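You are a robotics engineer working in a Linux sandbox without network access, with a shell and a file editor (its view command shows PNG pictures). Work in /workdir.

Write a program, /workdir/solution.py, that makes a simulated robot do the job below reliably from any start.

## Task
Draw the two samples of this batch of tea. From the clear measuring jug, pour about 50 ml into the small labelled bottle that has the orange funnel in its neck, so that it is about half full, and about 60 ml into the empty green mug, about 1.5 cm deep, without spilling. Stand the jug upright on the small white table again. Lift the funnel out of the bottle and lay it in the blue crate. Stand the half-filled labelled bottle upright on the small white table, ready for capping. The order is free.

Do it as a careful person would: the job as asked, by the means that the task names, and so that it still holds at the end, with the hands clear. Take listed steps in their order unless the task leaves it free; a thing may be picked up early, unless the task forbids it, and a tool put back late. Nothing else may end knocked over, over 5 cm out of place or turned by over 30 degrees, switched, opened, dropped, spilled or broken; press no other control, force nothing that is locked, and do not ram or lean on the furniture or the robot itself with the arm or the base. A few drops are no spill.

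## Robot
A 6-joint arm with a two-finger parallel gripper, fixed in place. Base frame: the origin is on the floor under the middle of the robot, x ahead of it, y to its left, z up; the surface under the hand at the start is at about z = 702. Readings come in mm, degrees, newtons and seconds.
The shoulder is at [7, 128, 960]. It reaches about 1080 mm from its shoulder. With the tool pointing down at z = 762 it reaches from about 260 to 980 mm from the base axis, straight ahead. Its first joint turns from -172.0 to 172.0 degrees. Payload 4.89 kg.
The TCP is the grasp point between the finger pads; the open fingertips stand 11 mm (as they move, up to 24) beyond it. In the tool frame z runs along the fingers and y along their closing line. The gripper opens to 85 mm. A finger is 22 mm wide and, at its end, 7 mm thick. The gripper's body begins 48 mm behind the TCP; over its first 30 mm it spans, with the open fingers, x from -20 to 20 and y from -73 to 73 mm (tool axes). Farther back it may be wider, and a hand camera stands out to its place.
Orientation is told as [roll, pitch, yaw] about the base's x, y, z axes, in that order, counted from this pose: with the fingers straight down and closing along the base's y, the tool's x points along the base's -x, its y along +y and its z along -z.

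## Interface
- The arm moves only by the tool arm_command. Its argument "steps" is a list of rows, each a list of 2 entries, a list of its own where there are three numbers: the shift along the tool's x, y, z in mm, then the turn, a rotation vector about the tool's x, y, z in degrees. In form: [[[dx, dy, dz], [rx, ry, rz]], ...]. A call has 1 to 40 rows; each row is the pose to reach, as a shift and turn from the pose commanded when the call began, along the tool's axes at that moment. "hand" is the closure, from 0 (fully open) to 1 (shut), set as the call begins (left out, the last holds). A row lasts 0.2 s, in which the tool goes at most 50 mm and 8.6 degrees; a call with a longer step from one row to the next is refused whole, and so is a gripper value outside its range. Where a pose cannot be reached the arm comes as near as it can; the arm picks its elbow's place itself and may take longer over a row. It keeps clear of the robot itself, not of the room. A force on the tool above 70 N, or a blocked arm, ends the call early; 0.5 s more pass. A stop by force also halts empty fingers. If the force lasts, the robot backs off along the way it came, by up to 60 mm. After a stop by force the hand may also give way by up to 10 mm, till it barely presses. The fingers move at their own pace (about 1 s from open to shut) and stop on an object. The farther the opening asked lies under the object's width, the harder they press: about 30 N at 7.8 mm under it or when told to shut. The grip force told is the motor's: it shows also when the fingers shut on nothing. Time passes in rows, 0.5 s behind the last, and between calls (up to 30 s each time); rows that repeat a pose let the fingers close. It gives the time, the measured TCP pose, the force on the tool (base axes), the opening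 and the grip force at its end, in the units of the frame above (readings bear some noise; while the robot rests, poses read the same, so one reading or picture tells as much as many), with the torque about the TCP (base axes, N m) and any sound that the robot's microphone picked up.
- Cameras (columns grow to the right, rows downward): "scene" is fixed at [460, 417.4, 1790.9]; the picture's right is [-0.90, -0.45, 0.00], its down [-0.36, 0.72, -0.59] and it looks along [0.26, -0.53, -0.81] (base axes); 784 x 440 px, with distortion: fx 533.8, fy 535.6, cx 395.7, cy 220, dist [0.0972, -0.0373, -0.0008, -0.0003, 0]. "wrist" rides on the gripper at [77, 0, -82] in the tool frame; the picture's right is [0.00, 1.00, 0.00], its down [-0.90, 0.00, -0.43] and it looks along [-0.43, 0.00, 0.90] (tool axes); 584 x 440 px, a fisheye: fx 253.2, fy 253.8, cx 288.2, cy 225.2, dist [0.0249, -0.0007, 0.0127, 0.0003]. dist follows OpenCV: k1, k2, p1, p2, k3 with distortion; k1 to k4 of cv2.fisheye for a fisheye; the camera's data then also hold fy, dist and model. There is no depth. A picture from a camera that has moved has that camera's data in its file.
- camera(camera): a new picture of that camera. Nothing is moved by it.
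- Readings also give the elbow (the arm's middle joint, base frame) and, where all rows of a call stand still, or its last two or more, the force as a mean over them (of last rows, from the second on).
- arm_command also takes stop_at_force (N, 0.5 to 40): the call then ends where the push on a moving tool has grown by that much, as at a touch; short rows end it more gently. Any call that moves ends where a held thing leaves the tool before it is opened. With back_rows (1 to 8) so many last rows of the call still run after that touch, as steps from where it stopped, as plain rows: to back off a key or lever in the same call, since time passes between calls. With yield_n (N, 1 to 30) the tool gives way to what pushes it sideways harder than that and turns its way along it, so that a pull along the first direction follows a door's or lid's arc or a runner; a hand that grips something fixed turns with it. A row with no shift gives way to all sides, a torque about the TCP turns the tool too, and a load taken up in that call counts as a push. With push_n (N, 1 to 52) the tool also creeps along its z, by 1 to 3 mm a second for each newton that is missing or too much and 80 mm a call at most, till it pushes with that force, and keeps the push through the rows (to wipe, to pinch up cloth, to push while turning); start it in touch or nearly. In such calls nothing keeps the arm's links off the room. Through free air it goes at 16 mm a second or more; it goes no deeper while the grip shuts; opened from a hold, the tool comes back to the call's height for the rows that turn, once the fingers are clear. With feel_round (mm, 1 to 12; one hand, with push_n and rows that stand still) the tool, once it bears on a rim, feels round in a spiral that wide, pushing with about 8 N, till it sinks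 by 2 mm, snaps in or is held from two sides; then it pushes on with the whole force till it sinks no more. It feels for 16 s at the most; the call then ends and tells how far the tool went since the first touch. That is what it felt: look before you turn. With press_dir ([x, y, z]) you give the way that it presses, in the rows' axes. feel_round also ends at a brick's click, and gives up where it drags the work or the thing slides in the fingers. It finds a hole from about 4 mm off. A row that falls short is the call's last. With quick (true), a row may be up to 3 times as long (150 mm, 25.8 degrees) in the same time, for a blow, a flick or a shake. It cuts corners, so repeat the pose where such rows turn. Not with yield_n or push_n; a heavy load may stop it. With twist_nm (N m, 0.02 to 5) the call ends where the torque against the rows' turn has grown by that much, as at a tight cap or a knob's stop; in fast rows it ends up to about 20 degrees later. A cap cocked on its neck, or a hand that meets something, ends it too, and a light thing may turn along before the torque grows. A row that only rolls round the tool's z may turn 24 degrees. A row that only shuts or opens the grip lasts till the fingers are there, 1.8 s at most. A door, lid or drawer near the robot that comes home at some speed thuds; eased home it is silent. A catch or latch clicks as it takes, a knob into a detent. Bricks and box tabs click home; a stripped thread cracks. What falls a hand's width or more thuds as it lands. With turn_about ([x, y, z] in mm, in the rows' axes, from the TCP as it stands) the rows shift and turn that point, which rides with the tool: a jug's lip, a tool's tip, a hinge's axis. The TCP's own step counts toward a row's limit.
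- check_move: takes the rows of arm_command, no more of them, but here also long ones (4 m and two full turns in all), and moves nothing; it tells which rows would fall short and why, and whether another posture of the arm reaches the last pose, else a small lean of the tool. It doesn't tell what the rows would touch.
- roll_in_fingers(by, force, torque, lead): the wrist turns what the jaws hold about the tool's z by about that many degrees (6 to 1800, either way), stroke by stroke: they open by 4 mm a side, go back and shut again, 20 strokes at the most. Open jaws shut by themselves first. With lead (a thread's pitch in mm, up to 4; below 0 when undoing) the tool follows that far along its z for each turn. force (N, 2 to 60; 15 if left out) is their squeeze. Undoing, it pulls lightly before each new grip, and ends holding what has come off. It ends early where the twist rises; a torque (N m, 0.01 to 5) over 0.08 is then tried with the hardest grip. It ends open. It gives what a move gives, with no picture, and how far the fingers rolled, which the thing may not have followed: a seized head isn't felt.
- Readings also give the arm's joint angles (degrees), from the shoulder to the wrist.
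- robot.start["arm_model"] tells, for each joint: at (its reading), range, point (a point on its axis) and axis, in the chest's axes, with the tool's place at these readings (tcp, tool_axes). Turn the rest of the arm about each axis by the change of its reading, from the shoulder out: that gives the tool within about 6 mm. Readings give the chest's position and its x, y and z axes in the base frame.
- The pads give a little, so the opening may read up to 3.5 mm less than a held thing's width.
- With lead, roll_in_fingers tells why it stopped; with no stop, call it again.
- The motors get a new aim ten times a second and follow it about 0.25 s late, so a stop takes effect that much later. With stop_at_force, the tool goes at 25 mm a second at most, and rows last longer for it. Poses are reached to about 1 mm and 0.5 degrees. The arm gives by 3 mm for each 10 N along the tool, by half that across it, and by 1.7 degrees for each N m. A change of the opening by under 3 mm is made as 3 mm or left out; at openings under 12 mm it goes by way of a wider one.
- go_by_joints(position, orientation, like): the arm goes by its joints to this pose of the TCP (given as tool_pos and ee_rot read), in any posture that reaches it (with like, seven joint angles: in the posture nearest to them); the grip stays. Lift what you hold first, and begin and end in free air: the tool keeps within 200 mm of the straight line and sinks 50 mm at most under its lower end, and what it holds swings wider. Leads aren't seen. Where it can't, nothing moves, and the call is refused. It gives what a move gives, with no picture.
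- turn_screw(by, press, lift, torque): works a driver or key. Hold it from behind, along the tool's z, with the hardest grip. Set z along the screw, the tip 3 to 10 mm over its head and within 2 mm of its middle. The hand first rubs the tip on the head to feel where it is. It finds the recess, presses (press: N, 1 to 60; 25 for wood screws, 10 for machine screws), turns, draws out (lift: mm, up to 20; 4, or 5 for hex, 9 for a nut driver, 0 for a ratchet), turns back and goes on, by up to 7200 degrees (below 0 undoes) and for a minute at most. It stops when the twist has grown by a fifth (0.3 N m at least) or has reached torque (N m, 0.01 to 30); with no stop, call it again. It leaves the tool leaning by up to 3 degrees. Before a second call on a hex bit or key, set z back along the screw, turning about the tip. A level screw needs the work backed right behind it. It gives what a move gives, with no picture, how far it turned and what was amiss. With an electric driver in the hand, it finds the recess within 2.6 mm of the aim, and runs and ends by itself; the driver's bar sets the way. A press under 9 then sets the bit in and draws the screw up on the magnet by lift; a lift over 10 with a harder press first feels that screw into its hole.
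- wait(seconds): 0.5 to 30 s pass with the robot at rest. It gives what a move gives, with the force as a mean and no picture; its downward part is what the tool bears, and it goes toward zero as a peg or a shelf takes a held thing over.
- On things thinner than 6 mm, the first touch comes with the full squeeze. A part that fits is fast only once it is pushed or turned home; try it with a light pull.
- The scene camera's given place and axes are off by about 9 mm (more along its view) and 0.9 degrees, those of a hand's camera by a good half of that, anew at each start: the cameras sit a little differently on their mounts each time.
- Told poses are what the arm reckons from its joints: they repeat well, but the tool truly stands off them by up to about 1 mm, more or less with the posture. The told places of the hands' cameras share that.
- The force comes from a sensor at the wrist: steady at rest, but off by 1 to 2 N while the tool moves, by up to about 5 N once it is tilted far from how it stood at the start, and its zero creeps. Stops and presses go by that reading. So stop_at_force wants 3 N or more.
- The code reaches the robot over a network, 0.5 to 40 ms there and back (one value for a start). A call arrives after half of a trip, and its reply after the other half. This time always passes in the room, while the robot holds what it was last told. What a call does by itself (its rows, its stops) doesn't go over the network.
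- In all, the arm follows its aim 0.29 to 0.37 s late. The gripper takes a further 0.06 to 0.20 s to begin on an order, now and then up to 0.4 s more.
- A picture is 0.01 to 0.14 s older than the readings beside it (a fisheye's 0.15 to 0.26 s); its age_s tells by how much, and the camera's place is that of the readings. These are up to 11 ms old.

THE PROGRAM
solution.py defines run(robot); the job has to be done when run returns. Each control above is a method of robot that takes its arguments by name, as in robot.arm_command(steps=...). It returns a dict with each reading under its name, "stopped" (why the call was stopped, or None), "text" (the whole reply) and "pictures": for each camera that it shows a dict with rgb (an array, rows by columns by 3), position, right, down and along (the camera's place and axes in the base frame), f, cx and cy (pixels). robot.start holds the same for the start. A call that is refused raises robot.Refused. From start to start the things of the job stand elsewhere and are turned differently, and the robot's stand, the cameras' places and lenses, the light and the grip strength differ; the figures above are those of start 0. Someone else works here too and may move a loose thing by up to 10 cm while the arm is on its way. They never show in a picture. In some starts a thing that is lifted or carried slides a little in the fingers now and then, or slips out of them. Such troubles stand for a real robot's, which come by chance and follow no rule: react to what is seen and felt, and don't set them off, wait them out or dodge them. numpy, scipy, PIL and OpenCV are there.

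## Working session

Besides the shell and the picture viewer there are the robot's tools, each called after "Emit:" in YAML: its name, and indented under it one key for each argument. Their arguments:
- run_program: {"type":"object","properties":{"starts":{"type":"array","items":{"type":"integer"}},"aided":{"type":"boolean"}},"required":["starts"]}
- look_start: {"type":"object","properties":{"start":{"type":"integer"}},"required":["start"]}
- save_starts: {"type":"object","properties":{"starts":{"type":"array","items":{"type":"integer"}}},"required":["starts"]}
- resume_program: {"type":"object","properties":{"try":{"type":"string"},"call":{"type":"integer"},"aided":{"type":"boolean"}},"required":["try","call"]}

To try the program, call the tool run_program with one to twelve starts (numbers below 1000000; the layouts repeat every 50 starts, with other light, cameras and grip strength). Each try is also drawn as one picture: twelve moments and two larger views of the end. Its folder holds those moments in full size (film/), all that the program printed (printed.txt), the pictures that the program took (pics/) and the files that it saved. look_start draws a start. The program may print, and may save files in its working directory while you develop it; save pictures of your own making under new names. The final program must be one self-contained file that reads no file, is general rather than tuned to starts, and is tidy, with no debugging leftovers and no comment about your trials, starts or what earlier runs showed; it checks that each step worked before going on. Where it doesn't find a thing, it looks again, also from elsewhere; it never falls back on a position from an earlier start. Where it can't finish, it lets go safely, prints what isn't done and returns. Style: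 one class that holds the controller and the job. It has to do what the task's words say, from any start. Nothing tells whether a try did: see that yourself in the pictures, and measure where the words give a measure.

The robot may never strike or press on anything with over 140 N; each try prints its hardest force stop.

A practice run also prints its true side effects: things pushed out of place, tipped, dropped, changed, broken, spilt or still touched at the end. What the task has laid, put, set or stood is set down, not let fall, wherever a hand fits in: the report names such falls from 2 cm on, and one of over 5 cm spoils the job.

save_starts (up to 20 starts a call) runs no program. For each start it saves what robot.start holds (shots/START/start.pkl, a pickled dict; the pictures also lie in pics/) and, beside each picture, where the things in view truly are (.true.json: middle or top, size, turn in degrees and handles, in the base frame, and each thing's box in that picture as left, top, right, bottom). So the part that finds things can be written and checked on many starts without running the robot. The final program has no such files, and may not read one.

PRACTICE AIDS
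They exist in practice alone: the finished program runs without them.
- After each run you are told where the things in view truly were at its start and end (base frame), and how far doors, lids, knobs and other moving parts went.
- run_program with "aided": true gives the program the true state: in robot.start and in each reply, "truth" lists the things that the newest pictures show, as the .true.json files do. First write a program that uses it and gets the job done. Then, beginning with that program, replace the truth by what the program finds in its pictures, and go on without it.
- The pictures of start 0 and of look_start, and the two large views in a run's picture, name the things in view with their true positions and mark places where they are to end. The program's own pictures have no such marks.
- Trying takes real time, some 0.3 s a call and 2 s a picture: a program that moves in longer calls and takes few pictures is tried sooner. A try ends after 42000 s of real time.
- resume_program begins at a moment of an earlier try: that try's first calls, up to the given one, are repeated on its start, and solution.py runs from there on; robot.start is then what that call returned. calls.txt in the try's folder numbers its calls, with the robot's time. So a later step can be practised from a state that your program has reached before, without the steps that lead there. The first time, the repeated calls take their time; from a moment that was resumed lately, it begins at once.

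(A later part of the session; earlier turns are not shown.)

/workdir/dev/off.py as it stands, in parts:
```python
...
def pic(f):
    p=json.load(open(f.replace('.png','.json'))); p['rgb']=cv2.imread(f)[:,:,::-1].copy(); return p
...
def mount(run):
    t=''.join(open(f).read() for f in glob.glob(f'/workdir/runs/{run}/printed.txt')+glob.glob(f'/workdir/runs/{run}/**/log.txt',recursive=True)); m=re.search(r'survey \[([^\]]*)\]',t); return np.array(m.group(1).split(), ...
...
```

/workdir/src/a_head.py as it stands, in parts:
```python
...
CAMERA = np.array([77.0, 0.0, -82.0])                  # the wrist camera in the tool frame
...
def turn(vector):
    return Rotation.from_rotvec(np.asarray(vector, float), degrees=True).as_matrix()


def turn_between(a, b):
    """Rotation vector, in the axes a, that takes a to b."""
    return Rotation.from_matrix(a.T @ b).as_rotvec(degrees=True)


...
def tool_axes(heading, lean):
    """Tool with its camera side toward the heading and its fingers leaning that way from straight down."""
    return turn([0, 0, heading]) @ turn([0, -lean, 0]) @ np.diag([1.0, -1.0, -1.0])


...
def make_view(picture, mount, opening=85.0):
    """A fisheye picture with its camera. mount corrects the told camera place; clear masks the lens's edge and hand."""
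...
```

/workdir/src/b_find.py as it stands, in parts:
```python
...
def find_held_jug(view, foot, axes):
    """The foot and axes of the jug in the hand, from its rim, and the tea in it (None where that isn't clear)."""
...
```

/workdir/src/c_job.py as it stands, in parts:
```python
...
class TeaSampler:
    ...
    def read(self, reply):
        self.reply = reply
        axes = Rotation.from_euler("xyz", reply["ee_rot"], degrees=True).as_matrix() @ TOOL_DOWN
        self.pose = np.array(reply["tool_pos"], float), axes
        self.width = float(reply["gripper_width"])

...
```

```bash
cd /workdir && sed -n 1,360p src/c_job.py
```

```text
# ---------------------------------------------------------------- the job

# Outlines for keeping clear: the hand and wrist in the tool frame, the things about their own feet.
HAND_POINTS = np.array([(x, y, z) for x in (-11, 11) for y, z in ((-50, 12), (50, 12), (-62, -20), (62, -20))]
                       + [(x, y, z) for x in (-20, 20) for y in (-73, -36, 0, 36, 73) for z in (-48, -78)]
                       + [(x, y, -80) for x in (-38, 38) for y in (-25, 0, 25)]
                       + [(x, y, z) for x in (-45, 45) for y in (-50, 0, 50) for z in (-115, -170, -235, -300, -370)]
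                       + [(100, y, z) for y in (-25, 25) for z in (-65, -110)], float)
JUG_POINTS = np.vstack([circle(39 + z / 12, count=12) + UP * z for z in (0, 40, 80, 120)]
                       + [(JUG_LIP, 0, JUG_HEIGHT), (-92, 0, 87), (-85, 0, 37)])
BOTTLE_POINTS = np.vstack([circle(radius, count=8) + UP * z for radius, z in BOTTLE_PROFILE])
FUNNEL_POINTS = np.vstack([circle(FUNNEL_RIM, count=8) + UP * FUNNEL_LENGTH, np.zeros(3)])
GIRTHS = {"mug": MUG_PROFILE[-1, 0], "funnel": FUNNEL_RIM, "bottle": BOTTLE_PROFILE[:, 0].max()}
ROBOT_GIRTH, TABLE_LOAD_HEIGHT = 170.0, 150.0

# Grips: the lean of the fingers, and the TCP's place on the thing.
JUG_LEAN, JUG_GRIP, JUG_LIFT = 35.0, np.array([-63.0, 0.0, 97.0]), 25.0
BOTTLE_LEAN, BOTTLE_GRIP = 35.0, 66.0
FUNNEL_LEAN = -35.0

# Where to search, as (middle, half size), and from where, as (camera's place, heading, lean).
BENCH_AREA = (np.array([560.0, -130.0]), np.array([380.0, 560.0]))
TABLE_AREA = (np.array([940.0, -50.0]), np.array([240.0, 440.0]))
SURVEY = [((530, -130, 1290), 180, 5), ((500, 40, 1170), 100, 8), ((530, -70, 1170), 25, 8)]
SECOND_SURVEY = [((400, 150, 1120), 60, 10), ((680, 130, 1120), 110, 10), ((450, -330, 1200), 140, 10),
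                 ((420, 200, 1200), 180, 10)]
TABLE_SURVEY = [((720, -40, 1330), 20, 32), ((700, 80, 1280), 20, 32), ((720, -180, 1280), 20, 32)]

POUR_TOLERANCE = 7.0


class TeaSampler:
    """The arm's controller and the job. A step that goes wrong raises RuntimeError and can be begun again."""

    def __init__(self, robot):
        self.robot = robot
        self.read(robot.start)
        self.mount, self.bench = None, BENCH_Z
        self.places = {}                # middles of the tops of the mug, the seated funnel and the bare bottle
        self.crate = self.table = self.jug = None
        self.held = None                # the thing in the fingers: name, width, and foot and axes in the tool frame
        self.let_go_at = None           # where the fingers last let go of a thing, or lost it
        self.volume = None              # tea in the jug
        self.aims = {}                  # tea that is to stay in the jug once a vessel has its sample
        self.lag = 0.0                  # ml by which pours have stayed behind their aim

    # ------------------------------------------------------------ moving

    def read(self, reply):
        self.reply = reply
        axes = Rotation.from_euler("xyz", reply["ee_rot"], degrees=True).as_matrix() @ TOOL_DOWN
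        self.pose = np.array(reply["tool_pos"], float), axes
        self.width = float(reply["gripper_width"])

    def rows(self, poses):
        position, axes = self.pose
        return [[((p - position) @ axes).tolist(), turn_between(axes, r).tolist()] for p, r in poses]

    def can_reach(self, *poses):
        """Whether the arm can go from where it is through these poses."""
        path = [p for a, b in zip((self.pose,) + poses, poses) for p in between(a, b, (1 / 3, 2 / 3, 1))]
        try:
            reply = self.robot.check_move(steps=self.rows(path))
        except self.robot.Refused:
            return False
        return not re.search(r"row \d", str(reply.get("would fall short", "")))

    def follow(self, poses, **options):
        """Runs through the poses, one a row. Gives the reason of a stop, or None."""
        for part in np.array_split(np.arange(len(poses)), -(-len(poses) // 40)):
            self.read(self.robot.arm_command(steps=self.rows([poses[i] for i in part]), **options))
            self.check_hold()
            if self.reply["stopped"]:
                return self.reply["stopped"]
        return None

    def travel(self, poses, **options):
        """Follows the poses and makes sure that the tool arrives."""
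        stop = self.follow(poses, **options)
        if not stop and np.linalg.norm(self.pose[0] - poses[-1][0]) > 3:
            self.rest(0.6)
        if stop or np.linalg.norm(self.pose[0] - poses[-1][0]) > 6:
            raise RuntimeError(f"a move fell short ({stop or 'out of reach'})")

    def move(self, goal, speed=45.0, spin=7.5, **options):
        """Goes straight to the goal; speed and spin are the most that one row takes."""
        self.travel(line(self.pose, goal, speed, spin), **options)

    def route(self, goal):
        """The corners of the lowest way to the goal that keeps clear of the things."""
        ends = [self.pose, goal]
        needed = min(self.room_for(ends), 30) - 2
        for floor in min(self.pose[0][2], goal[0][2]) + np.arange(0, 400, 50):
            corners = [raised(end, max(floor - end[0][2], 0)) for end in ends]
            if self.room_for(between(*corners, np.linspace(0, 1, 21))) >= needed:
                return [corner for corner, end in zip(corners, ends) if corner[0][2] > end[0][2]] + [goal]
        raise RuntimeError("there is no clear way")

    def go(self, goal, **options):
        """Goes to the goal over whatever stands between, gently with something in the fingers."""
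        corners = self.route(goal)
        pace = (22, 4) if self.held else (45, 7.5)
        self.travel([p for a, b in zip([self.pose] + corners, corners) for p in line(a, b, *pace)], **options)

    def choose(self, options, but=(), room=12.0):
        """The first of these lists of poses that has room and is in reach, or None."""
        for poses in options:
            if self.room_for(poses, but) > room and self.can_reach(*self.route(poses[0]), *poses[1:]):
                return poses
        return None

    def touch_down(self, goal, force):
        """Lowers what is held through the goal till it bears."""
        deepest = raised(goal, -10.0)
        count = int(np.linalg.norm(deepest[0] - self.pose[0]) / 1.5) + 1
        self.follow(between(self.pose, deepest, np.arange(1, count + 1) / count), stop_at_force=force)
        if self.pose[0][2] < deepest[0][2] + 1.5:
            raise RuntimeError(f"nothing bears the {self.held.name}")

    def rest(self, seconds):
        self.read(self.robot.wait(seconds=seconds))
        self.check_hold()

    # ------------------------------------------------------------ gripping

    def grip(self, opening):
        still = [[[0, 0, 0], [0, 0, 0]]] * (3 + int(abs(opening - self.width) / 17))
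        self.read(self.robot.arm_command(steps=still, hand=closure(opening)))

    def take(self, name, opening, widths, foot, axes, points):
        """Closes the fingers on a thing of that outline that stands there, and checks its width."""
        self.grip(opening)
        if not widths[0] < self.width < widths[1]:
            raise RuntimeError(f"the fingers missed the {name}")
        position, tool = self.pose
        self.held = SimpleNamespace(name=name, width=self.width, points=points,
                                    foot=(foot - position) @ tool, axes=tool.T @ axes)

    def holds(self, name):
        return self.held is not None and self.held.name == name

    def check_hold(self):
        if self.held and (self.width < self.held.width - 3 or self.reply["gripper_force"] < 2):
            name, self.held, self.let_go_at = self.held.name, None, self.pose[0]
            raise RuntimeError(f"the {name} slipped out of the fingers")

    def release(self, distance=75.0):
        """Opens the fingers round what they held and draws them back."""
        self.held, self.let_go_at = None, self.pose[0]
        self.grip(min(self.width + 24, 85))
        self.move(drawn_back(self.pose, distance), 20)
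        self.grip(85)

    def cargo(self, pose):
        """The outline of the held thing with the tool at that pose."""
        if not self.held:
            return np.zeros((0, 3))
        return pose[0] + (self.held.foot + self.held.points @ self.held.axes.T) @ pose[1].T

    def setting(self, foot, axes):
        """The tool's pose that brings the held thing's foot and axes there."""
        tool = axes @ self.held.axes.T
        return foot - tool @ self.held.foot, tool

    def beside_crate(self, points):
        """How far the points lie outside the crate's outline; below zero within it."""
        return (np.abs((points - self.crate.middle) @ turn([0, 0, self.crate.heading]))[..., :2] - CRATE_HALF).max(-1)

    def room_for(self, poses, but=()):
        """The least gap that the hand and what it holds leave to the things at these poses."""
        points = np.vstack([np.vstack([pose[0] + HAND_POINTS @ pose[1].T, self.cargo(pose)]) for pose in poses])
        flat, z = points[:, :2], points[:, 2] - self.bench
        beside = self.beside_crate(points)
        gaps = {"bench": 2 * z, "crate": np.maximum(beside, z - CRATE_HEIGHT),
                "crate's wall": np.maximum(np.maximum(beside, -beside - CRATE_WALL), z - CRATE_HEIGHT),
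                "robot": np.maximum(np.linalg.norm(flat - FIRST_JOINT[:2], axis=1) - ROBOT_GIRTH, z - 350),
                "table": np.maximum(self.table.front - 10 - flat[:, 0], z - TABLE_HEIGHT - TABLE_LOAD_HEIGHT)}
        for name, top in self.places.items():
            gaps[name] = np.maximum(np.linalg.norm(flat - top[:2], axis=1) - GIRTHS[name], points[:, 2] - top[2])
        return min(float(gap.min()) for name, gap in gaps.items() if name not in but)

    # ------------------------------------------------------------ looking

    def snap(self, settle=0.5):
        self.rest(settle)
        return self.robot.camera(camera="wrist")["pictures"]["wrist"]

    def look(self, settle=0.5):
        return make_view(self.snap(settle), self.mount, self.width)

    def look_from_above(self, place, height, slant=0.0, offsets=(100, 160, 40, 220, 280)):
        """A view of the place from so high over it, slanting by that much."""
        headings = arm_heading(place) + np.array(offsets)
        poses = self.choose([camera_pose(place - way(heading) * height * np.tan(np.radians(slant)) + UP * height,
                                         heading, 14 + slant)] for heading in headings)
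        if poses is None:
            raise RuntimeError("no view from above is in reach")
        self.go(poses[0])
        return self.look()

    def survey(self):
        """Calibrates the camera on the cloth and finds the mug, the funnel and the crate."""
        pictures = [self.snap()]
        for places in [SURVEY] + [[place] for place in SECOND_SURVEY]:
            for place in places:
                self.move(camera_pose(*place))
                pictures.append(self.snap())
            if self.mount is None:
                self.mount, self.bench = calibrate(pictures) or (None, BENCH_Z)
            if self.mount is None:
                continue
            views = [make_view(picture, self.mount) for picture in pictures]
            rims = {vessel.name: agreed([s for view in views for s in find_rims(view, vessel, self.bench, *BENCH_AREA)])
                    for vessel in (MUG, FUNNEL)}
            crate = find_crate(views, self.bench, *BENCH_AREA, least=0.5)
            if crate and all(rim is not None for rim in rims.values()):
                self.places, self.crate = rims, crate
                return
        raise RuntimeError("the mug, the funnel and the crate were not all found")

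    def survey_table(self):
        for place in TABLE_SURVEY:
            (self.go if self.table else self.move)(camera_pose(*place))
            table = find_table(self.look(), self.bench + TABLE_HEIGHT, *TABLE_AREA)
            if table:
                self.table = table
                return
        raise RuntimeError("the white table was not found")

    def leave_table(self):
        position, axes = self.pose
        self.move((np.array([min(self.table.front - 120, position[0]), position[1], position[2] + 30]), axes))

    # ------------------------------------------------------------ taking the jug

    def over_jug(self, foot, height):
        """A pose that looks down into a jug standing there."""
        heading = arm_heading(foot) + 16
        return camera_pose(foot - way(heading) * 75 + UP * height, heading, JUG_LEAN)

    def find_jug(self):
        """Searches along the white table, then takes a close look."""
        low, high = self.table.outline.min(0), self.table.outline.max(0)
        posts = [np.array([low[0] + 100, y, self.bench + TABLE_HEIGHT])
                 for y in np.linspace(high[1] - 90, low[1] + 90, 3)]
        for post in ([self.jug.foot] if self.jug else []) + posts:
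            self.go(self.over_jug(post, 345))
            foot = find_tea(self.look(), post, 190)
            for height in (270, 285, 262):
                if foot is None:
                    break
                self.move(self.over_jug(foot, height))
                view = self.look()
                seen, foot = foot, find_tea(view, foot, 120)
                heading = None if foot is None or apart(foot, seen) > 25 else find_spout(view, foot)
                if heading is not None:
                    self.jug = SimpleNamespace(foot=foot, heading=heading)
                    return
        raise RuntimeError("the jug was not found standing on the white table")

    def handle_pose(self, short=0.0):
        grip = jug_axes(self.jug.heading) @ (JUG_GRIP - [short, 0, 0])
        return self.jug.foot + grip, tool_axes(self.jug.heading, JUG_LEAN)

    def turn_jug(self):
        """Turns the jug on its foot by a pinch on the rim, so that the handle comes round clear of the other things."""
        foot, heading = self.jug.foot, self.jug.heading
        crowd = bearing(self.table.outline.mean(0) - foot[:2]) + 180
        wanted = (arm_heading(foot) + 18 - crowd) % 360 - (heading - crowd) % 360
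        strokes = np.ceil(abs(wanted) / 105)
        near = bearing(FIRST_JOINT - foot)

        def pinch(angle):
            axes = tool_axes(angle - 90, 0) @ turn([-np.degrees(JUG_TAPER), 0, 0])
            return foot + way(angle) * (JUG_RIM - 2.5) + UP * (JUG_HEIGHT - 6), axes

        for by in (wanted / strokes, wanted / (strokes + 1), wanted / (strokes + 3)):
            first = min((heading + side * off for side in (-1, 1) for off in range(50, 135, 5)),
                        key=lambda angle: abs(wrap(angle + by / 2 - near)))
            arc = [pinch(first + by * share) for share in eased(abs(by) / 5)]
            if self.can_reach(raised(pinch(first), 55), pinch(first), arc[len(arc) // 2], arc[-1], raised(arc[-1], 55)):
                break
        else:
            raise RuntimeError("the jug's rim is out of reach")
        self.move(raised(pinch(first), 55), hand=closure(30))
        seen = find_tea(self.look(), foot, 120)
        if seen is None or apart(seen, foot) < 6:
            self.move(pinch(first), 12)
            self.grip(0)
            self.travel(arc)
            self.grip(30)
            self.move(raised(self.pose, 55), 20)
        self.grip(85)

    def take_jug(self):
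        for _ in range(8):
            self.find_jug()
            ready = drawn_back(self.handle_pose(9), 65)
            faces_arm = 0 < wrap(self.jug.heading - arm_heading(ready[0])) < 45
            if not (faces_arm and self.can_reach(ready, self.handle_pose())):
                self.turn_jug()
                continue
            self.move(ready, hand=closure(48))
            foot = find_tea(self.look(), self.jug.foot, 30)
            if foot is not None and apart(foot, self.jug.foot) < 5:
                break
            self.move(raised(self.pose, 40), hand=0.0)
        else:
            raise RuntimeError("the jug's handle could not be brought in reach")
        self.move(self.handle_pose(9), 15)
        self.grip(29)
        self.move(self.handle_pose(), 3)
        self.jug.foot = self.jug.foot + way(self.jug.heading) * 2
        self.take("jug", 0, (18, 27), self.jug.foot, jug_axes(self.jug.heading), JUG_POINTS)
        self.move(raised(self.pose, JUG_LIFT), 6)
        self.move(self.porch(), 22)
        self.jug.foot[0] += np.clip(self.table.front + 75 - self.jug.foot[0], 0, 25)     # to go back well off the edge
        self.volume = self.gauge(self.look(1.0)) or self.volume or level_volume(JUG_HEIGHT / 2)

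    def porch(self):
        """The held jug just off the table's front, a little higher than its top."""
        back = (self.jug.foot[0] - self.table.front + 100) / way(self.jug.heading)[0]
        return self.setting(self.jug.foot - way(self.jug.heading) * back + UP * JUG_LIFT, jug_axes(self.jug.heading))

    def gauge(self, view):
        """Takes from the picture how the jug sits in the hand, and masks it. Gives the tea in it, if that shows."""
        position, axes = self.pose
        jug = find_held_jug(view, position + axes @ self.held.foot, axes @ self.held.axes)
        if jug:
            self.held.foot, self.held.axes = (jug.foot - position) @ axes, axes.T @ jug.axes
        body = self.cargo(self.pose)[:-2]
        hide(view, body + 0.05 * (body - body.mean(0)))
        return jug.volume if jug else None

    # ------------------------------------------------------------ pouring

    def lip_pose(self, lip, heading, tilt=0.0):
        """The tool's pose that brings the held jug's lip there."""
        axes = jug_axes(heading, tilt)
        return self.setting(lip - axes @ [JUG_LIP, 0, JUG_HEIGHT], axes)

    def carry_height(self):
        """Height of the lip at which the upright jug passes over the funnel."""
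        return self.bench + FUNNEL_PROFILE[0, 1] + JUG_HEIGHT + 30

    def pour_path(self, vessel, heading, tilts, extra=0.0):
        """Poses that keep the lip over the vessel, as low as each tilt allows."""
        lip = self.places[vessel.name] - way(heading) * vessel.back
        heights = [max(lip_height(vessel.profile, tilt, vessel.back), vessel.profile[0, 1] + 27) for tilt in tilts]
        return [self.lip_pose(at_height(lip, self.bench + z), heading, tilt)
                for z, tilt in zip(np.add(heights, extra), tilts)]

    def way_in(self, vessel, heading, tilt):
        """From upright, high over the vessel, down to that tilt and a little over the pouring height."""
        shares = np.r_[0, eased(max(tilt / 3, 8))]
        top = self.carry_height() - lip_height(vessel.profile, 0, vessel.back) - self.bench
        return self.pour_path(vessel, heading, shares * tilt, (1 - shares) * top + shares * 8)
```

```bash
cd /workdir && sed -n 360,700p src/c_job.py
```

```text
    def pour_heading(self, vessel, tried=()):
        """The heading to pour toward: in reach, with room for the jug and the hand, and unlike those tried."""
        first, last = brim_tilt(self.volume) - 7, pour_tilt(self.volume, vessel.sample + self.lag)
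        options = []
        for off in range(25, 200, 10):
            heading = arm_heading(self.places[vessel.name]) + off
            path = self.way_in(vessel, heading, first) + self.pour_path(vessel, heading, np.linspace(first, last, 3))
            room = self.room_for(path, but=[vessel.name])
            alike = sum(abs(wrap(heading - other)) < 35 for other in tried)
            if room > 6:
                options.append((min(room, 35) - abs(off - 55) / 10 - 20 * alike, heading, path))
        for _, heading, path in sorted(options, key=lambda option: -option[0]):
            if self.can_reach(path[0], path[-3], path[-1]):
                return heading
        raise RuntimeError(f"there is no room to pour into the {vessel.name}")

    def side_looks(self, vessel):
        """Views of the upright jug beside the vessel, close by and from farther off, from one side after another."""
        first = self.pour_heading(vessel)
        for heading in first + np.array([0, 50, -30, 100]):
            for ahead, slope in ((80, 0.66), (-5, 0.95)):
                place = self.places[vessel.name]
                lip = at_height(place + way(heading) * ahead, self.carry_height())
                poses = [self.lip_pose(lip + way(heading + side) * slope * (lip[2] + 88 - place[2]), heading)
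                         for side in (-90, 90)]
                for pose in sorted(poses, key=lambda pose: apart(pose[0], self.pose[0])):
                    if self.choose([[pose]]):
                        self.go(pose)
                        yield self.look(1.2)

    def sight(self, vessel):
        """Measures the tea in the held jug and finds the vessel anew; the other one, too, if it shows."""
        measured = seen = False
        for view in self.side_looks(vessel):
            volume = self.gauge(view)
            if volume is not None:
                self.volume, measured = volume, True
            for each in (MUG, FUNNEL):
                found = find_rims(view, each, self.bench, self.places[each.name], 130)
                if found:
                    self.places[each.name] = max(found, key=lambda sighting: sighting[0])[1]
                    seen = seen or each is vessel
            if measured and seen:
                return
        self.put_jug_back()
        self.survey()
        raise RuntimeError(f"the {vessel.name} and the tea did not both show with the jug in hand")

    def pour_once(self, vessel, heading, amount):
        """One brisk pour, as a trickle would run down the jug's wall. False if the vessel wasn't under the lip."""
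        first = brim_tilt(self.volume) - 7
        way_in = self.way_in(vessel, heading, first)
        self.go(way_in[0])
        self.travel(way_in[1:])
        view = self.look(0.7)
        self.gauge(view)
        seen, share = fit_rim(view, vessel, self.places[vessel.name], (8, 4, 2))
        there = share > 0.6 and apart(seen, self.places[vessel.name]) < 10
        if there:
            self.places[vessel.name] = seen
            last = pour_tilt(self.volume, amount + self.lag)
            forth = np.linspace(first, last, int(np.ceil((last - first) / 4)) + 1)[1:]
            back = np.linspace(last, first - 2, int(np.ceil((last - first + 2) / 7.5)) + 1)[1:]
            self.travel(self.pour_path(vessel, heading, np.r_[first, first, forth, [last] * 6, back]))
            self.rest(1.0)
        self.travel(self.way_in(vessel, heading, first - 2)[-2::-1])
        return there

    def pour(self, vessel):
        """Pours till the jug has lost the vessel's sample."""
        if not self.holds("jug"):
            self.take_jug()
        self.sight(vessel)
        aim, tried = self.aims.setdefault(vessel.name, self.volume - vessel.sample), []
        while self.volume - aim > POUR_TOLERANCE:
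            if len(tried) == 4:
                raise RuntimeError(f"too little tea went into the {vessel.name}")
            tried.append(self.pour_heading(vessel, tried))
            poured = self.pour_once(vessel, tried[-1], self.volume - aim)
            self.sight(vessel)
            if poured:
                self.lag += float(np.clip(0.4 * (self.volume - aim), -6, 6))
        print(f"Poured {vessel.sample + aim - self.volume:.0f} ml into the {vessel.name}.")

    def put_jug_back(self):
        if self.holds("jug"):
            porch = self.porch()
            self.go((porch[0] - way(self.jug.heading) * 30, porch[1]))
            self.gauge(self.look())
            goal = self.setting(self.jug.foot, jug_axes(self.jug.heading))
            self.move(raised(goal, JUG_LIFT), 22, 4)
            self.touch_down(goal, 4.0)
            self.release()
        if find_tea(self.look(), self.jug.foot, 30) is None:
            self.find_jug()
        self.leave_table()

    # ------------------------------------------------------------ the funnel

    def take_seated_funnel(self):
        """Grips the funnel across its rim and lifts it out of the bottle. False if it isn't seen in the bottle."""
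        for height in (230, 330, 230, 280):
            known = self.places[FUNNEL.name]
            found = find_rims(self.look_from_above(known, height), FUNNEL, self.bench, known, 130)
            if not found:
                continue
            place = self.places[FUNNEL.name] = max(found, key=lambda sighting: sighting[0])[1]
            if apart(place, known) > 25:
                continue
            grips = [(place - UP, tool_axes(arm_heading(place) + off, FUNNEL_LEAN)) for off in (180, 150, 210, 120, 240)]
            poses = self.choose(([drawn_back(grip, 70), grip] for grip in grips), but=[FUNNEL.name])
            if poses is None:
                raise RuntimeError("there is no room to grip the funnel")
            self.go(poses[0])
            seen, share = fit_rim(self.look(), FUNNEL, place)
            if share > 0.5 and apart(seen, place) < 5:
                self.move(poses[1], 15)
                self.take(FUNNEL.name, 68.5, (69.5, 80), place - UP * FUNNEL_LENGTH,
                          jug_axes(tool_heading(self.pose)), FUNNEL_POINTS)
                self.places["bottle"] = at_height(place, self.bench + BOTTLE_PROFILE[-1, 1])
                self.move(raised(self.pose, 75), 12)
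                del self.places[FUNNEL.name]
                return True
        return False

    def find_fallen_funnel(self):
        """The funnel where it lies, on the bench or in the crate, seen from straight above."""
        for place in SURVEY + SECOND_SURVEY:
            self.go(camera_pose(*place))
            funnel = find_loose_funnel(self.look(), self.bench, *BENCH_AREA)
            for _ in range(2):
                if funnel:
                    floor = self.bench + CRATE_FLOOR * (self.beside_crate(funnel.middle) < 0)
                    funnel = find_loose_funnel(self.look_from_above(funnel.middle, 260), floor, funnel.middle, 130)
            if funnel:
                return funnel
        raise RuntimeError("the funnel was not found")

    def take_fallen_funnel(self):
        """Picks the funnel up by its stem. One that is in the crate stays if it barely fell or the hand doesn't fit."""
        self.places.pop(FUNNEL.name, None)
        funnel = self.find_fallen_funnel()
        in_crate = self.beside_crate(funnel.middle) < 0
        if in_crate and self.let_go_at[2] < self.bench + CRATE_HEIGHT:
            return
        if funnel.heading is None:
            tip, axes = funnel.middle + UP * FUNNEL_LENGTH, jug_axes(0, 180)
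            stem, headings = tip - UP * 8, arm_heading(tip) + np.array([90, 180, 135, 45])
        else:
            tip, axes = funnel.middle + way(funnel.heading) * 52 + UP * 5, jug_axes(funnel.heading, -FUNNEL_LYING)
            stem, headings = tip - way(funnel.heading) * 12 + UP * 21, (funnel.heading, funnel.heading + 180)
        grips = [(stem, tool_axes(heading, 0)) for heading in headings]
        poses = self.choose(([raised(grip, 110), grip] for grip in grips), but=["crate"], room=4)
        if poses:
            self.go(poses[0], hand=closure(45))
            self.move(poses[1], 10, stop_at_force=10)
            self.take(FUNNEL.name, 0, (5, 35), tip, axes, FUNNEL_POINTS)
            self.move(raised(self.pose, 110), 15)
        elif not in_crate:
            raise RuntimeError("there is no room to grip the fallen funnel")

    def laying_poses(self):
        """The hand high over the crate, and down in it with the funnel as it will rest."""
        tilt = 180.0 if (self.pose[1] @ self.held.axes)[2, 2] < -0.5 else FUNNEL_LYING
        options = []
        for heading in self.crate.heading + np.arange(0, 360, 15):
            position, tool = self.setting(np.zeros(3), jug_axes(heading, -tilt))
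            points = self.cargo((position, tool))
            under = at_height((points.max(0) + points.min(0)) / 2, points[:, 2].min())
            for ahead in (0, 12, 24):
                goal = position - under + at_height(self.crate.middle + way(heading) * ahead, self.bench + CRATE_FLOOR), tool
                merit = min(self.room_for([goal], but=["crate", "bench"]), 12) - ahead / 12
                options.append((merit - abs(tool_heading(goal) - tool_heading(self.pose)) / 90, [raised(goal, 190), goal]))
        options.sort(key=lambda option: -option[0])
        poses = self.choose((poses for _, poses in options), but=["crate", "bench"], room=2)
        if poses is None:
            raise RuntimeError("the crate is out of reach")
        return poses

    def lay_funnel(self):
        """Lays the held funnel on the floor of the crate."""
        for _ in range(3):
            self.go(self.laying_poses()[0])
            view = self.look()
            view.clear[orangeness(view) > 0.3] = 0
            known, crate = self.crate, find_crate([view], self.bench, self.crate.middle, 130, least=0.25)
            if crate is None:
                self.move(raised(self.pose, 120), 22)
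                crate = find_crate([self.look()], self.bench, known.middle, 130, least=0.25)
            self.crate = crate or known
            if crate and apart(crate.middle, known.middle) < 15 and abs(wrap(2 * (crate.heading - known.heading))) < 20:
                break
        else:
            raise RuntimeError("the crate was not found under the hand")
        over, goal = self.laying_poses()
        self.go(over)
        self.move(raised(goal, 20), 22)
        self.touch_down(goal, 3.0)
        self.release(35)
        self.move(raised(self.pose, 150), 25)

    def clear_funnel(self):
        if not self.holds(FUNNEL.name) and not (FUNNEL.name in self.places and self.take_seated_funnel()):
            if "bottle" not in self.places:
                raise RuntimeError("the funnel was not found in the bottle")
            self.take_fallen_funnel()
        if self.held:
            self.lay_funnel()
        funnel = find_loose_funnel(self.look(), self.bench + CRATE_FLOOR, self.crate.middle, 140)
        if not funnel or self.beside_crate(funnel.middle) > -CRATE_WALL:
            raise RuntimeError("the funnel is not seen in the crate")

    # ------------------------------------------------------------ the bottle

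    def sight_bottle(self, offsets):
        """The foot of the bottle on the bench, looked for from one side after another."""
        top = self.places["bottle"]
        for first in range(len(offsets)):
            view = self.look_from_above(at_height(top, self.bench), 330, 15, offsets[first:] + offsets[:first])
            foot = find_bottle(view, at_height(top, self.bench), 125)
            if foot is not None:
                self.places["bottle"] = at_height(foot, top[2])
                return foot
        raise RuntimeError("the bottle was not found standing on the bench")

    def take_bottle(self):
        offsets = [60, 120, 180, 30]
        for _ in range(4):
            foot = self.sight_bottle(offsets)
            grips = [(foot + UP * BOTTLE_GRIP, tool_axes(arm_heading(foot) + off, BOTTLE_LEAN))
                     for off in sorted(range(30, 330, 15), key=lambda off: abs(off - offsets[0]))]
            poses = self.choose(([drawn_back(grip, 90), grip] for grip in grips), but=["bottle"])
            if poses is None:
                raise RuntimeError("there is no room to grip the bottle")
            self.go(poses[0], hand=closure(70))
            seen = find_bottle(self.look(), foot, 12)
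            if seen is not None and apart(seen, foot) < 8:
                self.move((seen + UP * BOTTLE_GRIP, poses[1][1]), 15)
                self.take("bottle", 32, (34, 43), seen, jug_axes(tool_heading(self.pose)), BOTTLE_POINTS)
                self.move(raised(self.pose, 30), 8)
                del self.places["bottle"]
                return
            offsets = offsets[1:] + offsets[:1]
        raise RuntimeError("the bottle does not stand where it was seen")

    def stand_bottle(self):
        """Stands the bottle on the roomiest spot near the front of the white table."""
        if not self.held and ("bottle" in self.places or self.let_go_at[0] < self.table.front):
            self.places.setdefault("bottle", at_height(self.let_go_at, self.bench + BOTTLE_PROFILE[-1, 1]))
            self.survey_table()
            self.take_bottle()
        if self.held:
            spot = self.table.places[np.argmax(np.minimum(self.table.room, 55) - self.table.places[:, 0] / 20)]
            heading = arm_heading(spot) + 20
            goal = self.setting(spot, jug_axes(heading))
            self.go(raised((goal[0] - way(heading) * (spot[0] - self.table.front + 110), goal[1]), 50))
            self.move(raised(goal, 50), 22)
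            self.move(raised(goal, 22), 10)
            self.touch_down(goal, 3.0)
            self.release()
        foot = at_height(self.let_go_at, self.bench + TABLE_HEIGHT)
        for back in (45, 20, 90):
            heading = arm_heading(foot) + 20
            self.go(camera_pose(foot - way(heading) * back + UP * 250, heading, BOTTLE_LEAN))
            if sample_stands(self.look(), foot):
                self.leave_table()
                return
        raise RuntimeError("the bottle is not seen standing on the white table")

    # ------------------------------------------------------------ the whole job

    def recover(self):
        """Brings the hand back into free air, with a held jug upright."""
        if not self.held:
            self.grip(min(self.width + 24, 85))
            self.follow(line(self.pose, raised(drawn_back(self.pose, 75), 20), 15, 5))
            self.grip(85)
            return
        position, axes = self.pose
        goal = raised(self.pose, 30)
        if self.holds("jug"):
            foot, tipped = position + axes @ self.held.foot, axes @ self.held.axes
            lip = foot + tipped @ [JUG_LIP, 0, JUG_HEIGHT]
            goal = self.lip_pose(at_height(lip, max(lip[2] + 10, self.carry_height())), bearing(tipped[:, 0]))
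        self.follow(line(self.pose, goal, 15, 5))
        if self.pose[0][0] > self.table.front - 120:
            self.leave_table()

    def set_down(self):
        """Puts what is still held on a free part of the bench."""
        position, axes = self.pose
        height = position[2] - self.cargo(self.pose)[:, 2].min()
        spots = [np.array([x, y, self.bench + height]) for x in range(350, 700, 50) for y in range(-350, 250, 50)]
        spots.sort(key=lambda spot: apart(spot, position))
        poses = self.choose(([raised((spot, axes), 22), (spot, axes)] for spot in spots), but=["bench"])
        if poses is None:
            raise RuntimeError(f"there is no free place for the {self.held.name}")
        self.go(poses[0])
        self.touch_down(poses[1], 4.0)
        self.release()

    def attempt(self, step, *arguments):
        """Runs a step, and again after a mishap. True once it is done."""
        for tries in range(4):
            try:
                if tries:
                    self.recover()
                step(*arguments)
                return True
            except (RuntimeError, self.robot.Refused) as mishap:
                print(f"Trouble: {mishap}.")
        return False

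    def run(self):
        steps = [("find the things on the bench", self.survey), ("find the white table", self.survey_table),
                 ("pour the mug's sample", self.pour, MUG), ("pour the bottle's sample", self.pour, FUNNEL),
                 ("stand the jug on the white table", self.put_jug_back),
                 ("lay the funnel in the crate", self.clear_funnel),
                 ("stand the bottle on the white table", self.stand_bottle)]
        while steps and self.attempt(*steps[0][1:]):
            steps.pop(0)
        if not steps:
            print("The job is done.")
            return
        self.attempt(self.recover)
        if self.holds("jug") and steps[0][1] == self.pour and self.attempt(self.put_jug_back):
            steps = [step for step in steps if step[1] != self.put_jug_back]
        if self.held:
            self.attempt(self.set_down)
        print("Not done: " + "; ".join(step[0] for step in steps) + ".")


def run(robot):
    TeaSampler(robot).run()
```

```bash
cd /workdir && cat dev/dbg.py dev/x_fake.py dev/build.sh dev/off.py dev/at.py dev/show.py
```

```text
import inspect, traceback
np.set_printoptions(precision=1, suppress=True, linewidth=200)
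_S = [None]; _LOG = open('log.txt', 'w')
def note(*items):
    print(_S[0].reply['clock'] if _S[0] else '', *[np.round(i, 1) if isinstance(i, (float, np.ndarray, np.floating)) else i for i in items], flush=True, file=_LOG)
def _wrap(name, after):
    f = getattr(TeaSampler, name)
    def g(self, *a, **k):
        _S[0] = self
        r = f(self, *a, **k); after(self, r, *a); return r
    setattr(TeaSampler, name, g)
def _wrapf(name, after):
    f = globals()[name]
    def g(*a, **k):
        r = f(*a, **k); after(r, inspect.stack()[1].function, *a); return r
    globals()[name] = g
_wrap('survey', lambda s, r: note('survey', s.mount, s.bench, s.places['mug'][:2], s.places['funnel'][:2], s.crate.middle[:2], s.crate.heading))
_wrap('find_jug', lambda s, r: note('jug', s.jug.foot, s.jug.heading))
_wrap('take', lambda s, r, n, *a: note('take', n, s.width, float(s.reply['gripper_force'])))
_wrap('touch_down', lambda s, r, g, f: note('down', s.held.name, s.pose[0][:2], s.pose[0][2] - g[0][2], 'w', s.width))
_wrap('sight', lambda s, r, v: note('sight', v.name, s.volume, s.places['mug'][:2], s.places['funnel'][:2]))
_wrap('pour_once', lambda s, r, v, h, a: note('pour', v.name, r, 'head', h, 'amount', a, 'lag', s.lag))
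def _h(r, c, view, foot, axes):
    if r is None: note('  held None')
    else:
        d = ((r.foot + r.axes[:, 2] * 120) - (foot + axes[:, 2] * 120)) @ axes; a = turn_between(axes, r.axes)
        if np.abs(d).max() > 2.5 or np.abs(a).max() > 1.2 or r.volume is None: note('  held', d, a, r.volume)
_wrapf('find_held_jug', _h)
_wrapf('fit_rim', lambda r, c, view, v, g, *a: c != 'find_rims' and note('  rim', v.name, (r[0] - g)[:2], int(100 * r[1])))
_wrapf('find_bottle', lambda r, c, *a: note('  bottle', c, r))
_wrapf('find_crate', lambda r, c, *a: c != 'survey' and note('  crate', *((r.middle[:2], r.heading) if r else [None])))
_wrapf('find_loose_funnel', lambda r, c, *a: note('  loose', *((r.middle[:2], r.heading) if r else [None])))
_rc = TeaSampler.recover
def _rc2(self):
    note('recover', self.pose[0], self.width, str(self.reply['stopped'])); _rc(self)
TeaSampler.recover = _rc2
_fo = TeaSampler.follow
def _fo2(self, poses, **o):
    try: return _fo(self, poses, **o)
    finally:
        e = np.linalg.norm(self.pose[0] - poses[-1][0]); a = np.linalg.norm(turn_between(self.pose[1], poses[-1][1]))
        if (e > 4 or a > 2 or self.reply['stopped']) and 'stop_at_force' not in o: note('  off', self.pose[0] - poses[-1][0], a, str(self.reply['stopped']), [f.function for f in inspect.stack()[2:5]])
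TeaSampler.follow = _fo2
_wrapf('sample_stands', lambda r, c, *a: note('  stands', r))
_wrap('laying_poses', lambda s, r: note('  lay', tool_heading(r[1]) - s.crate.heading, s.room_for([r[1]], but=['crate', 'bench'])))
def _fin(s, r):
    if not s.held: s.go(camera_pose((450, -100, 1420), 20, 15)); s.look()
_wrap('run', _fin)


# dev: pretend things were moved (shift the beliefs), and drop the funnel on purpose
_rng = np.random.default_rng(5)
def _off():
    return way(_rng.uniform(0, 360)) * _rng.uniform(70, 100)
def _moved(s, r):
    global _rng
    if getattr(s, 'faked', 0): return
    s.faked = 1; _rng = np.random.default_rng(int(abs(s.robot.start['tool_pos'][0])))
    for n in ('mug', 'funnel'): s.places[n] = s.places[n] + _off()
    s.crate.middle = s.crate.middle + _off() * 0.6
    note('FAKE', s.places['mug'], s.places['funnel'], s.crate.middle)
_wrap('survey_table', _moved)
def _moved2(s, r):
    s.places['funnel'] = s.places['funnel'] + _off()
_wrap('put_jug_back', _moved2)
def _drop(s, r):
    if r and not getattr(s, 'dropped', 0):
        s.dropped = 1
        k = int(abs(s.robot.start['tool_pos'][0])) % 3
        b = s.places['bottle']
        to = at_height(b + [70, -90 if s.places['mug'][0] > 550 else 90, 0], 930)
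        s.go((to, s.pose[1])); s.move((at_height(to, 800 + 40 * k), s.pose[1]), 20); note('DROP', to); s.grip(85); s.check_hold()
_wrap('take_seated_funnel', _drop)
def _moved3(s, r):
    s.places['bottle'] = s.places['bottle'] + _off()
_wrap('clear_funnel', _moved3)
#!/bin/bash
# builds solution.py from src, with optional dev files appended
cd /workdir; cat src/a_head.py src/b_find.py src/c_job.py "$@" > solution.py; python3 -c "import ast;ast.parse(open('solution.py').read())"; date
import sys,pickle,glob,time,json
exec(open('/workdir/src/a_head.py').read()+open('/workdir/src/b_find.py').read())
np.set_printoptions(precision=1,suppress=True)
L=lambda f:pickle.load(open(f,'rb'))
def pic(f):
    p=json.load(open(f.replace('.png','.json'))); p['rgb']=cv2.imread(f)[:,:,::-1].copy(); return p
def pics(run): return sorted(glob.glob(f'/workdir/runs/{run}/pics/*wrist.png'))
def mount(run):
    t=''.join(open(f).read() for f in glob.glob(f'/workdir/runs/{run}/printed.txt')+glob.glob(f'/workdir/runs/{run}/**/log.txt',recursive=True)); m=re.search(r'survey \[([^\]]*)\]',t); return np.array(m.group(1).split(),float)
def tr(p,n):
    for t in p['truth']:
        if t['name']==n: return t
import sys,glob
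# at.py run:clock ... -> the wrist picture taken nearest to that robot time
for a in sys.argv[1:]:
    r,t=a.split(':'); ts=[0.]+[float(l.split()[1]) for l in open(f'/workdir/runs/{r}/calls.txt') if l.split()[-1]=='camera']
    fs=sorted(glob.glob(f'/workdir/runs/{r}/pics/*wrist.png')); print(min(zip(ts,fs),key=lambda p:abs(p[0]-float(t)))[1])
import sys,pickle,cv2,numpy as np
# show.py out scale cols crop(x0,y0,x1,y1|-) files
out=sys.argv[1]; sc=float(sys.argv[2]); cols=int(sys.argv[3]); crop=sys.argv[4]
ims=[]
for f in sys.argv[5:]:
    im=pickle.load(open(f,'rb'))['rgb'][:,:,::-1].copy() if f.endswith('pkl') else cv2.imread(f)
    if crop!='-':
        x0,y0,x1,y1=map(int,crop.split(',')); im=im[y0:y1,x0:x1]
    im=cv2.resize(im,None,fx=sc,fy=sc,interpolation=cv2.INTER_CUBIC)
    cv2.putText(im,'/'.join(f.split('/')[-3:])[-28:],(3,14),0,0.45,(0,255,255),1); ims.append(im)
h=max(i.shape[0] for i in ims); w=max(i.shape[1] for i in ims)
ims=[cv2.copyMakeBorder(i,0,h-i.shape[0],0,w-i.shape[1],0) for i in ims]
while len(ims)%cols: ims.append(ims[0]*0)
cv2.imwrite(out,np.vstack([np.hstack(ims[i:i+cols]) for i in range(0,len(ims),cols)]))
```

```bash
cd /workdir && cat runs/019_start24/log.txt | cut -c1-200 | head -90; cat runs/019_start24/printed.txt | head -40
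```

```text
13.7 survey [-2.4  3.6 -3.   0.4  0.4 -0.5] 702.0 [631.8  67.3] [573.1 -49.9] [ 405. -270.] 117.0
19.7 FAKE [720.8 101.1 797. ] [491.7 -80.1 853. ] [ 448.5 -231.7  787. ]
25.5 jug [921.8 133.6 949. ] 9.8
36.0 take jug 22.3 23.5
43.1   held [-1.8  0.5  6.3] [-0.  -0.9 -0. ] 373.7
52.7 sight mug 369.3 [632.4  63. ] [491.7 -80.1]
61.8   held [-4.1  0.3 13.2] [ 1.5 -9.7 -0. ] 361.5
61.8   rim mug [0. 0.] 0
65.4 pour mug False head 87.9 amount 62.0 lag 0.0
70.4 sight mug 369.8 [633.2  65.2] [491.7 -80.1]
80.2   held [ 1.   0.6 -5.6] [-0.7  4.2  0. ] 352.1
80.2   rim mug [-1.6  1.9] 84
89.1 pour mug True head 18.2 amount 62.4 lag 0.0
95.8   held [ 1.1 -0.9 -5.4] [-0.3  4.  -0. ] 304.2
95.8 sight mug 304.2 [633.1  64.9] [491.7 -80.1]
118.9   held [ 0.8  0.4 -4.9] [-0.2  3.9 -0. ] 303.3
159.1   held [ 1.5  0.9 -7.1] [-0.2  4.8 -0. ] 304.9
191.4 down jug [859.4 122.5] 6.0 w 22.3
239.5 recover [ 479.1  199.5 1103.8] 85.1 None
255.6 jug [925.6 133.7 949. ] 9.9
265.9 take jug 22.3 23.4
273.2   held None
279.5   held None
283.7   held None
289.4   held None
293.6   held None
300.8   held None
306.9   held None
315.7   held None
325.5   held None
331.6   held None
338.4   held None
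347.2   held None
351.0   off [-2.6 -0.4 15.3] 0.7 None ['move', 'put_jug_back', 'g']
352.1 recover [ 860.4  122.3 1087.3] 22.8 None
353.0   off [  2.5   0.5 -11.1] 0.4 None ['_rc2', 'attempt', 'run']
361.9   held None
366.1   held None
372.0   held None
376.2   held None
383.3   held None
389.5   held None
398.2   held None
408.0   held None
414.2   held None
421.0   held None
429.9   held None
434.8 down jug [860.7 121.2] 25.0 w 22.8
453.9 recover [ 820.1 -196.1 1182.5] 85.1 None
471.9 recover [ 819.7 -195.5 1182.8] 85.1 None
Poured 65 ml into the mug.
Trouble: the mug, the funnel and the crate were not all found.
Trouble: a move fell short (out of reach).
Trouble: the jug was not found standing on the white table.
Trouble: the jug was not found standing on the white table.
Not done: pour the bottle's sample; stand the jug on the white table; lay the funnel in the crate; stand the bottle on the white table.
```

```bash
cd /workdir && python3 dev/show.py /tmp/a.png 0.8 3 - $(python3 dev/at.py 019_start24:43 019_start24:189 019_start24:255 019_start24:260 019_start24:273 019_start24:300)
```

```text
(no output)
```

View /tmp/a.png

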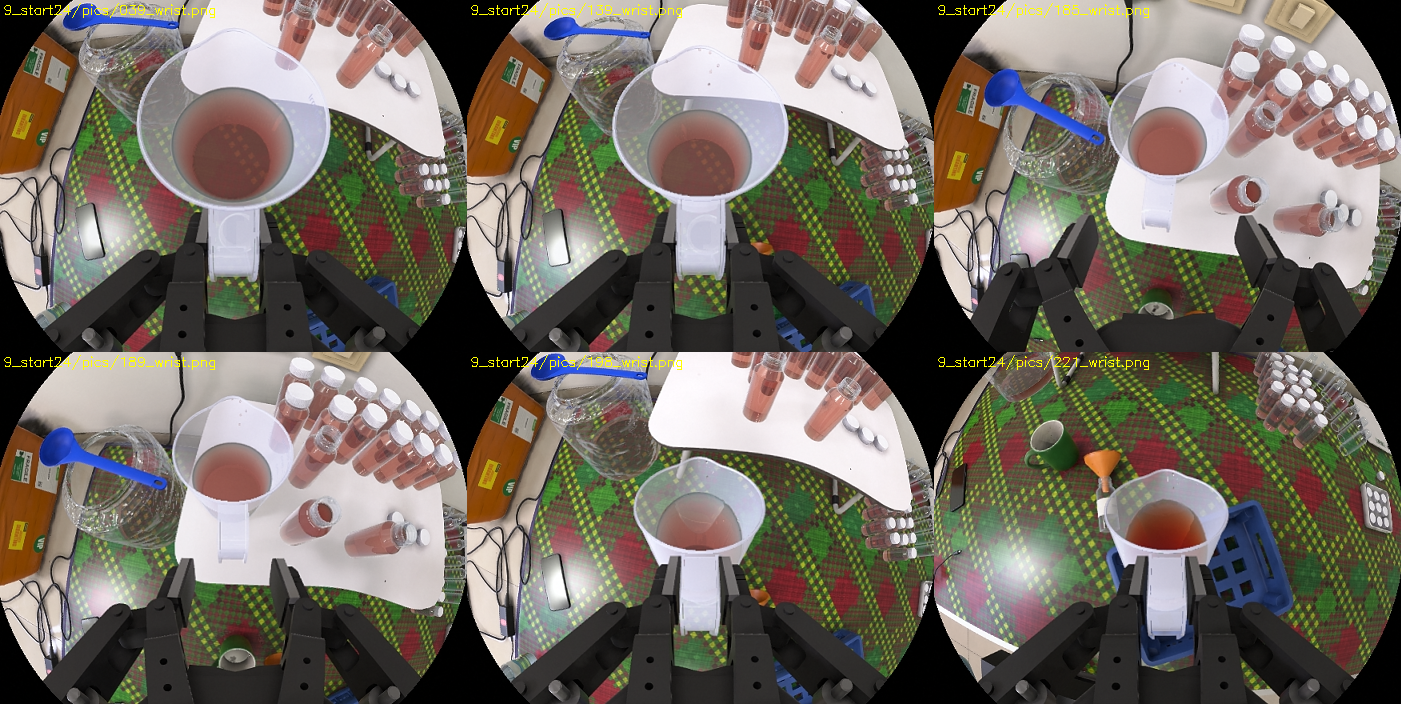

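```bash
cd /workdir && cat > dev/t_wide.py <<'EOF'
exec(open('/workdir/dev/off.py').read())
import subprocess
run='019_start24'; m=mount(run)
JUG_GRIP=np.array([-65.,0,97])
def tool_of(p):
    u,_,v=np.linalg.svd(np.column_stack([p['right'],p['down'],p['along']])); A=u@v
    C=np.column_stack([[0,1,0],[-0.90,0,-0.43],[-0.43,0,0.90]]); u,_,v=np.linalg.svd(C); C=u@v
    T=A@C.T; return np.array(p['position'])-T@CAMERA,T
for t in (43,118,189,273,300,347,430):
    f=subprocess.check_output(['python3','dev/at.py',f'{run}:{t}']).decode().strip()
    p=pic(f); v=make_view(p,m,22); P,T=tool_of(p)
    ax0=tool_axes(0,35).T; foot0=(-JUG_GRIP)@tool_axes(0,35)
    print(t,f[-13:])
    for pitch in (0,8,16,24,32,40,-8,-16):
        R=turn([0,-pitch,0])
        t0=time.time()
        j=find_held_jug(v,P+T@R@foot0,T@R@ax0)
        if j: print('   ',pitch,turn_between(T@ax0,j.axes),(P-j.foot)@j.axes,j.volume and round(j.volume),round(time.time()-t0,2))
EOF
python3 dev/t_wide.py; grep -h sight runs/017*/log.txt | head -30
```

```text
43 039_wrist.png
    0 [-0.1 -0.8  0. ] [-62.9  -0.4  92.4] 374 0.05
    8 [-0.1 -0.8  0. ] [-62.9  -0.4  92.4] 374 0.06
    32 [-0.1 -0.3  0. ] [-72.2  -0.1 160.5] 297 0.06
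    40 [-0.1 -0.3  0. ] [-72.2  -0.1 160.6] 297 0.06
    -8 [-0.1 -0.8 -0. ] [-62.9  -0.4  92.4] 374 0.05
118 100_wrist.png
    0 [0.2 1.7 0. ] [-63.6  -0.7  93.3] 303 0.05
    8 [ 0.2  1.7 -0. ] [-63.6  -0.7  93.3] 303 0.05
    -8 [0.2 1.7 0. ] [-63.6  -0.7  93.2] 303 0.05
189 139_wrist.png
    0 [-0.2  6.9 -0. ] [-64.3  -0.4  94.7] 307 0.05
    8 [-0.2  6.9  0. ] [-64.3  -0.4  94.7] 307 0.05
    16 [-0.2  6.9  0. ] [-64.3  -0.4  94.7] 307 0.05
273 198_wrist.png
    32 [-0.2 28.5  0.1] [-68.3  -0.4 114.1] 307 0.05
    40 [-0.2 28.5  0.1] [-68.3  -0.4 114.1] 307 0.05
300 221_wrist.png
    40 [-0.1 34.6  0. ] [-71.5  -0.4 116.3] 289 0.06
347 246_wrist.png
430 298_wrist.png
49.9 sight mug 368.8 [354.1 -56.1] [ 569.  -100.7]
72.6 sight mug 307.1 [353.9 -56. ] [ 569.  -100.7]
78.0 sight funnel 307.8 [353.9 -56. ] [ 569.3 -101. ]
100.9 sight funnel 254.0 [353.9 -56. ] [ 572.  -100.9]
184.4   bottle sight_bottle [ 569.4 -100.9  702. ]
49.4 sight mug 368.6 [413.6  56.9] [570.  -49.4]
71.7 sight mug 307.7 [413.1  57. ] [570.  -49.4]
76.3 sight funnel 307.6 [413.1  57. ] [570.8 -50.6]
98.9 sight funnel 253.3 [413.1  57. ] [573.6 -49.8]
172.2   bottle sight_bottle [570.1 -49.7 702. ]
55.7 sight mug 370.4 [591.9 216. ] [570.3   0.5]
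78.4 sight mug 307.4 [591.6 215.3] [570.3   0.5]
83.9 sight funnel 308.6 [591.6 215.3] [570.2   0.1]
106.5 sight funnel 254.3 [590.7 214.7] [573.1   0.1]
179.6   bottle sight_bottle [570.8  -0.  702. ]
47.8 sight mug 368.4 [617.2 206.6] [569.7   1.1]
69.7 sight mug 304.0 [617.3 206.7] [569.7   1.1]
75.1 sight funnel 303.8 [617.3 206.7] [570.5   0.6]
97.3 sight funnel 251.1 [616.4 208. ] [572.9   1.1]
169.1   bottle sight_bottle [570.7  -0.1 701.9]
50.2 sight mug 368.6 [380.5 -17.4] [ 569.2 -100. ]
72.6 sight mug 306.9 [380.3 -17.6] [ 569.2 -100. ]
77.4 sight funnel 307.5 [380.3 -17.6] [ 569.7 -101. ]
100.3 sight funnel 254.2 [380.3 -17.6] [571.9 -97.9]
170.3   bottle sight_bottle [ 569.1 -100.8  702. ]
55.8 sight mug 370.7 [659.6 197.4] [620.7  -1.4]
84.1 sight mug 309.0 [659.8 197.5] [620.7  -1.4]
89.7 sight funnel 307.2 [659.8 197.5] [620.2  -2.6]
112.3 sight funnel 254.2 [659.8 197.5] [622.6   0. ]
179.5   bottle sight_bottle [620.2  -1.6 702. ]
```

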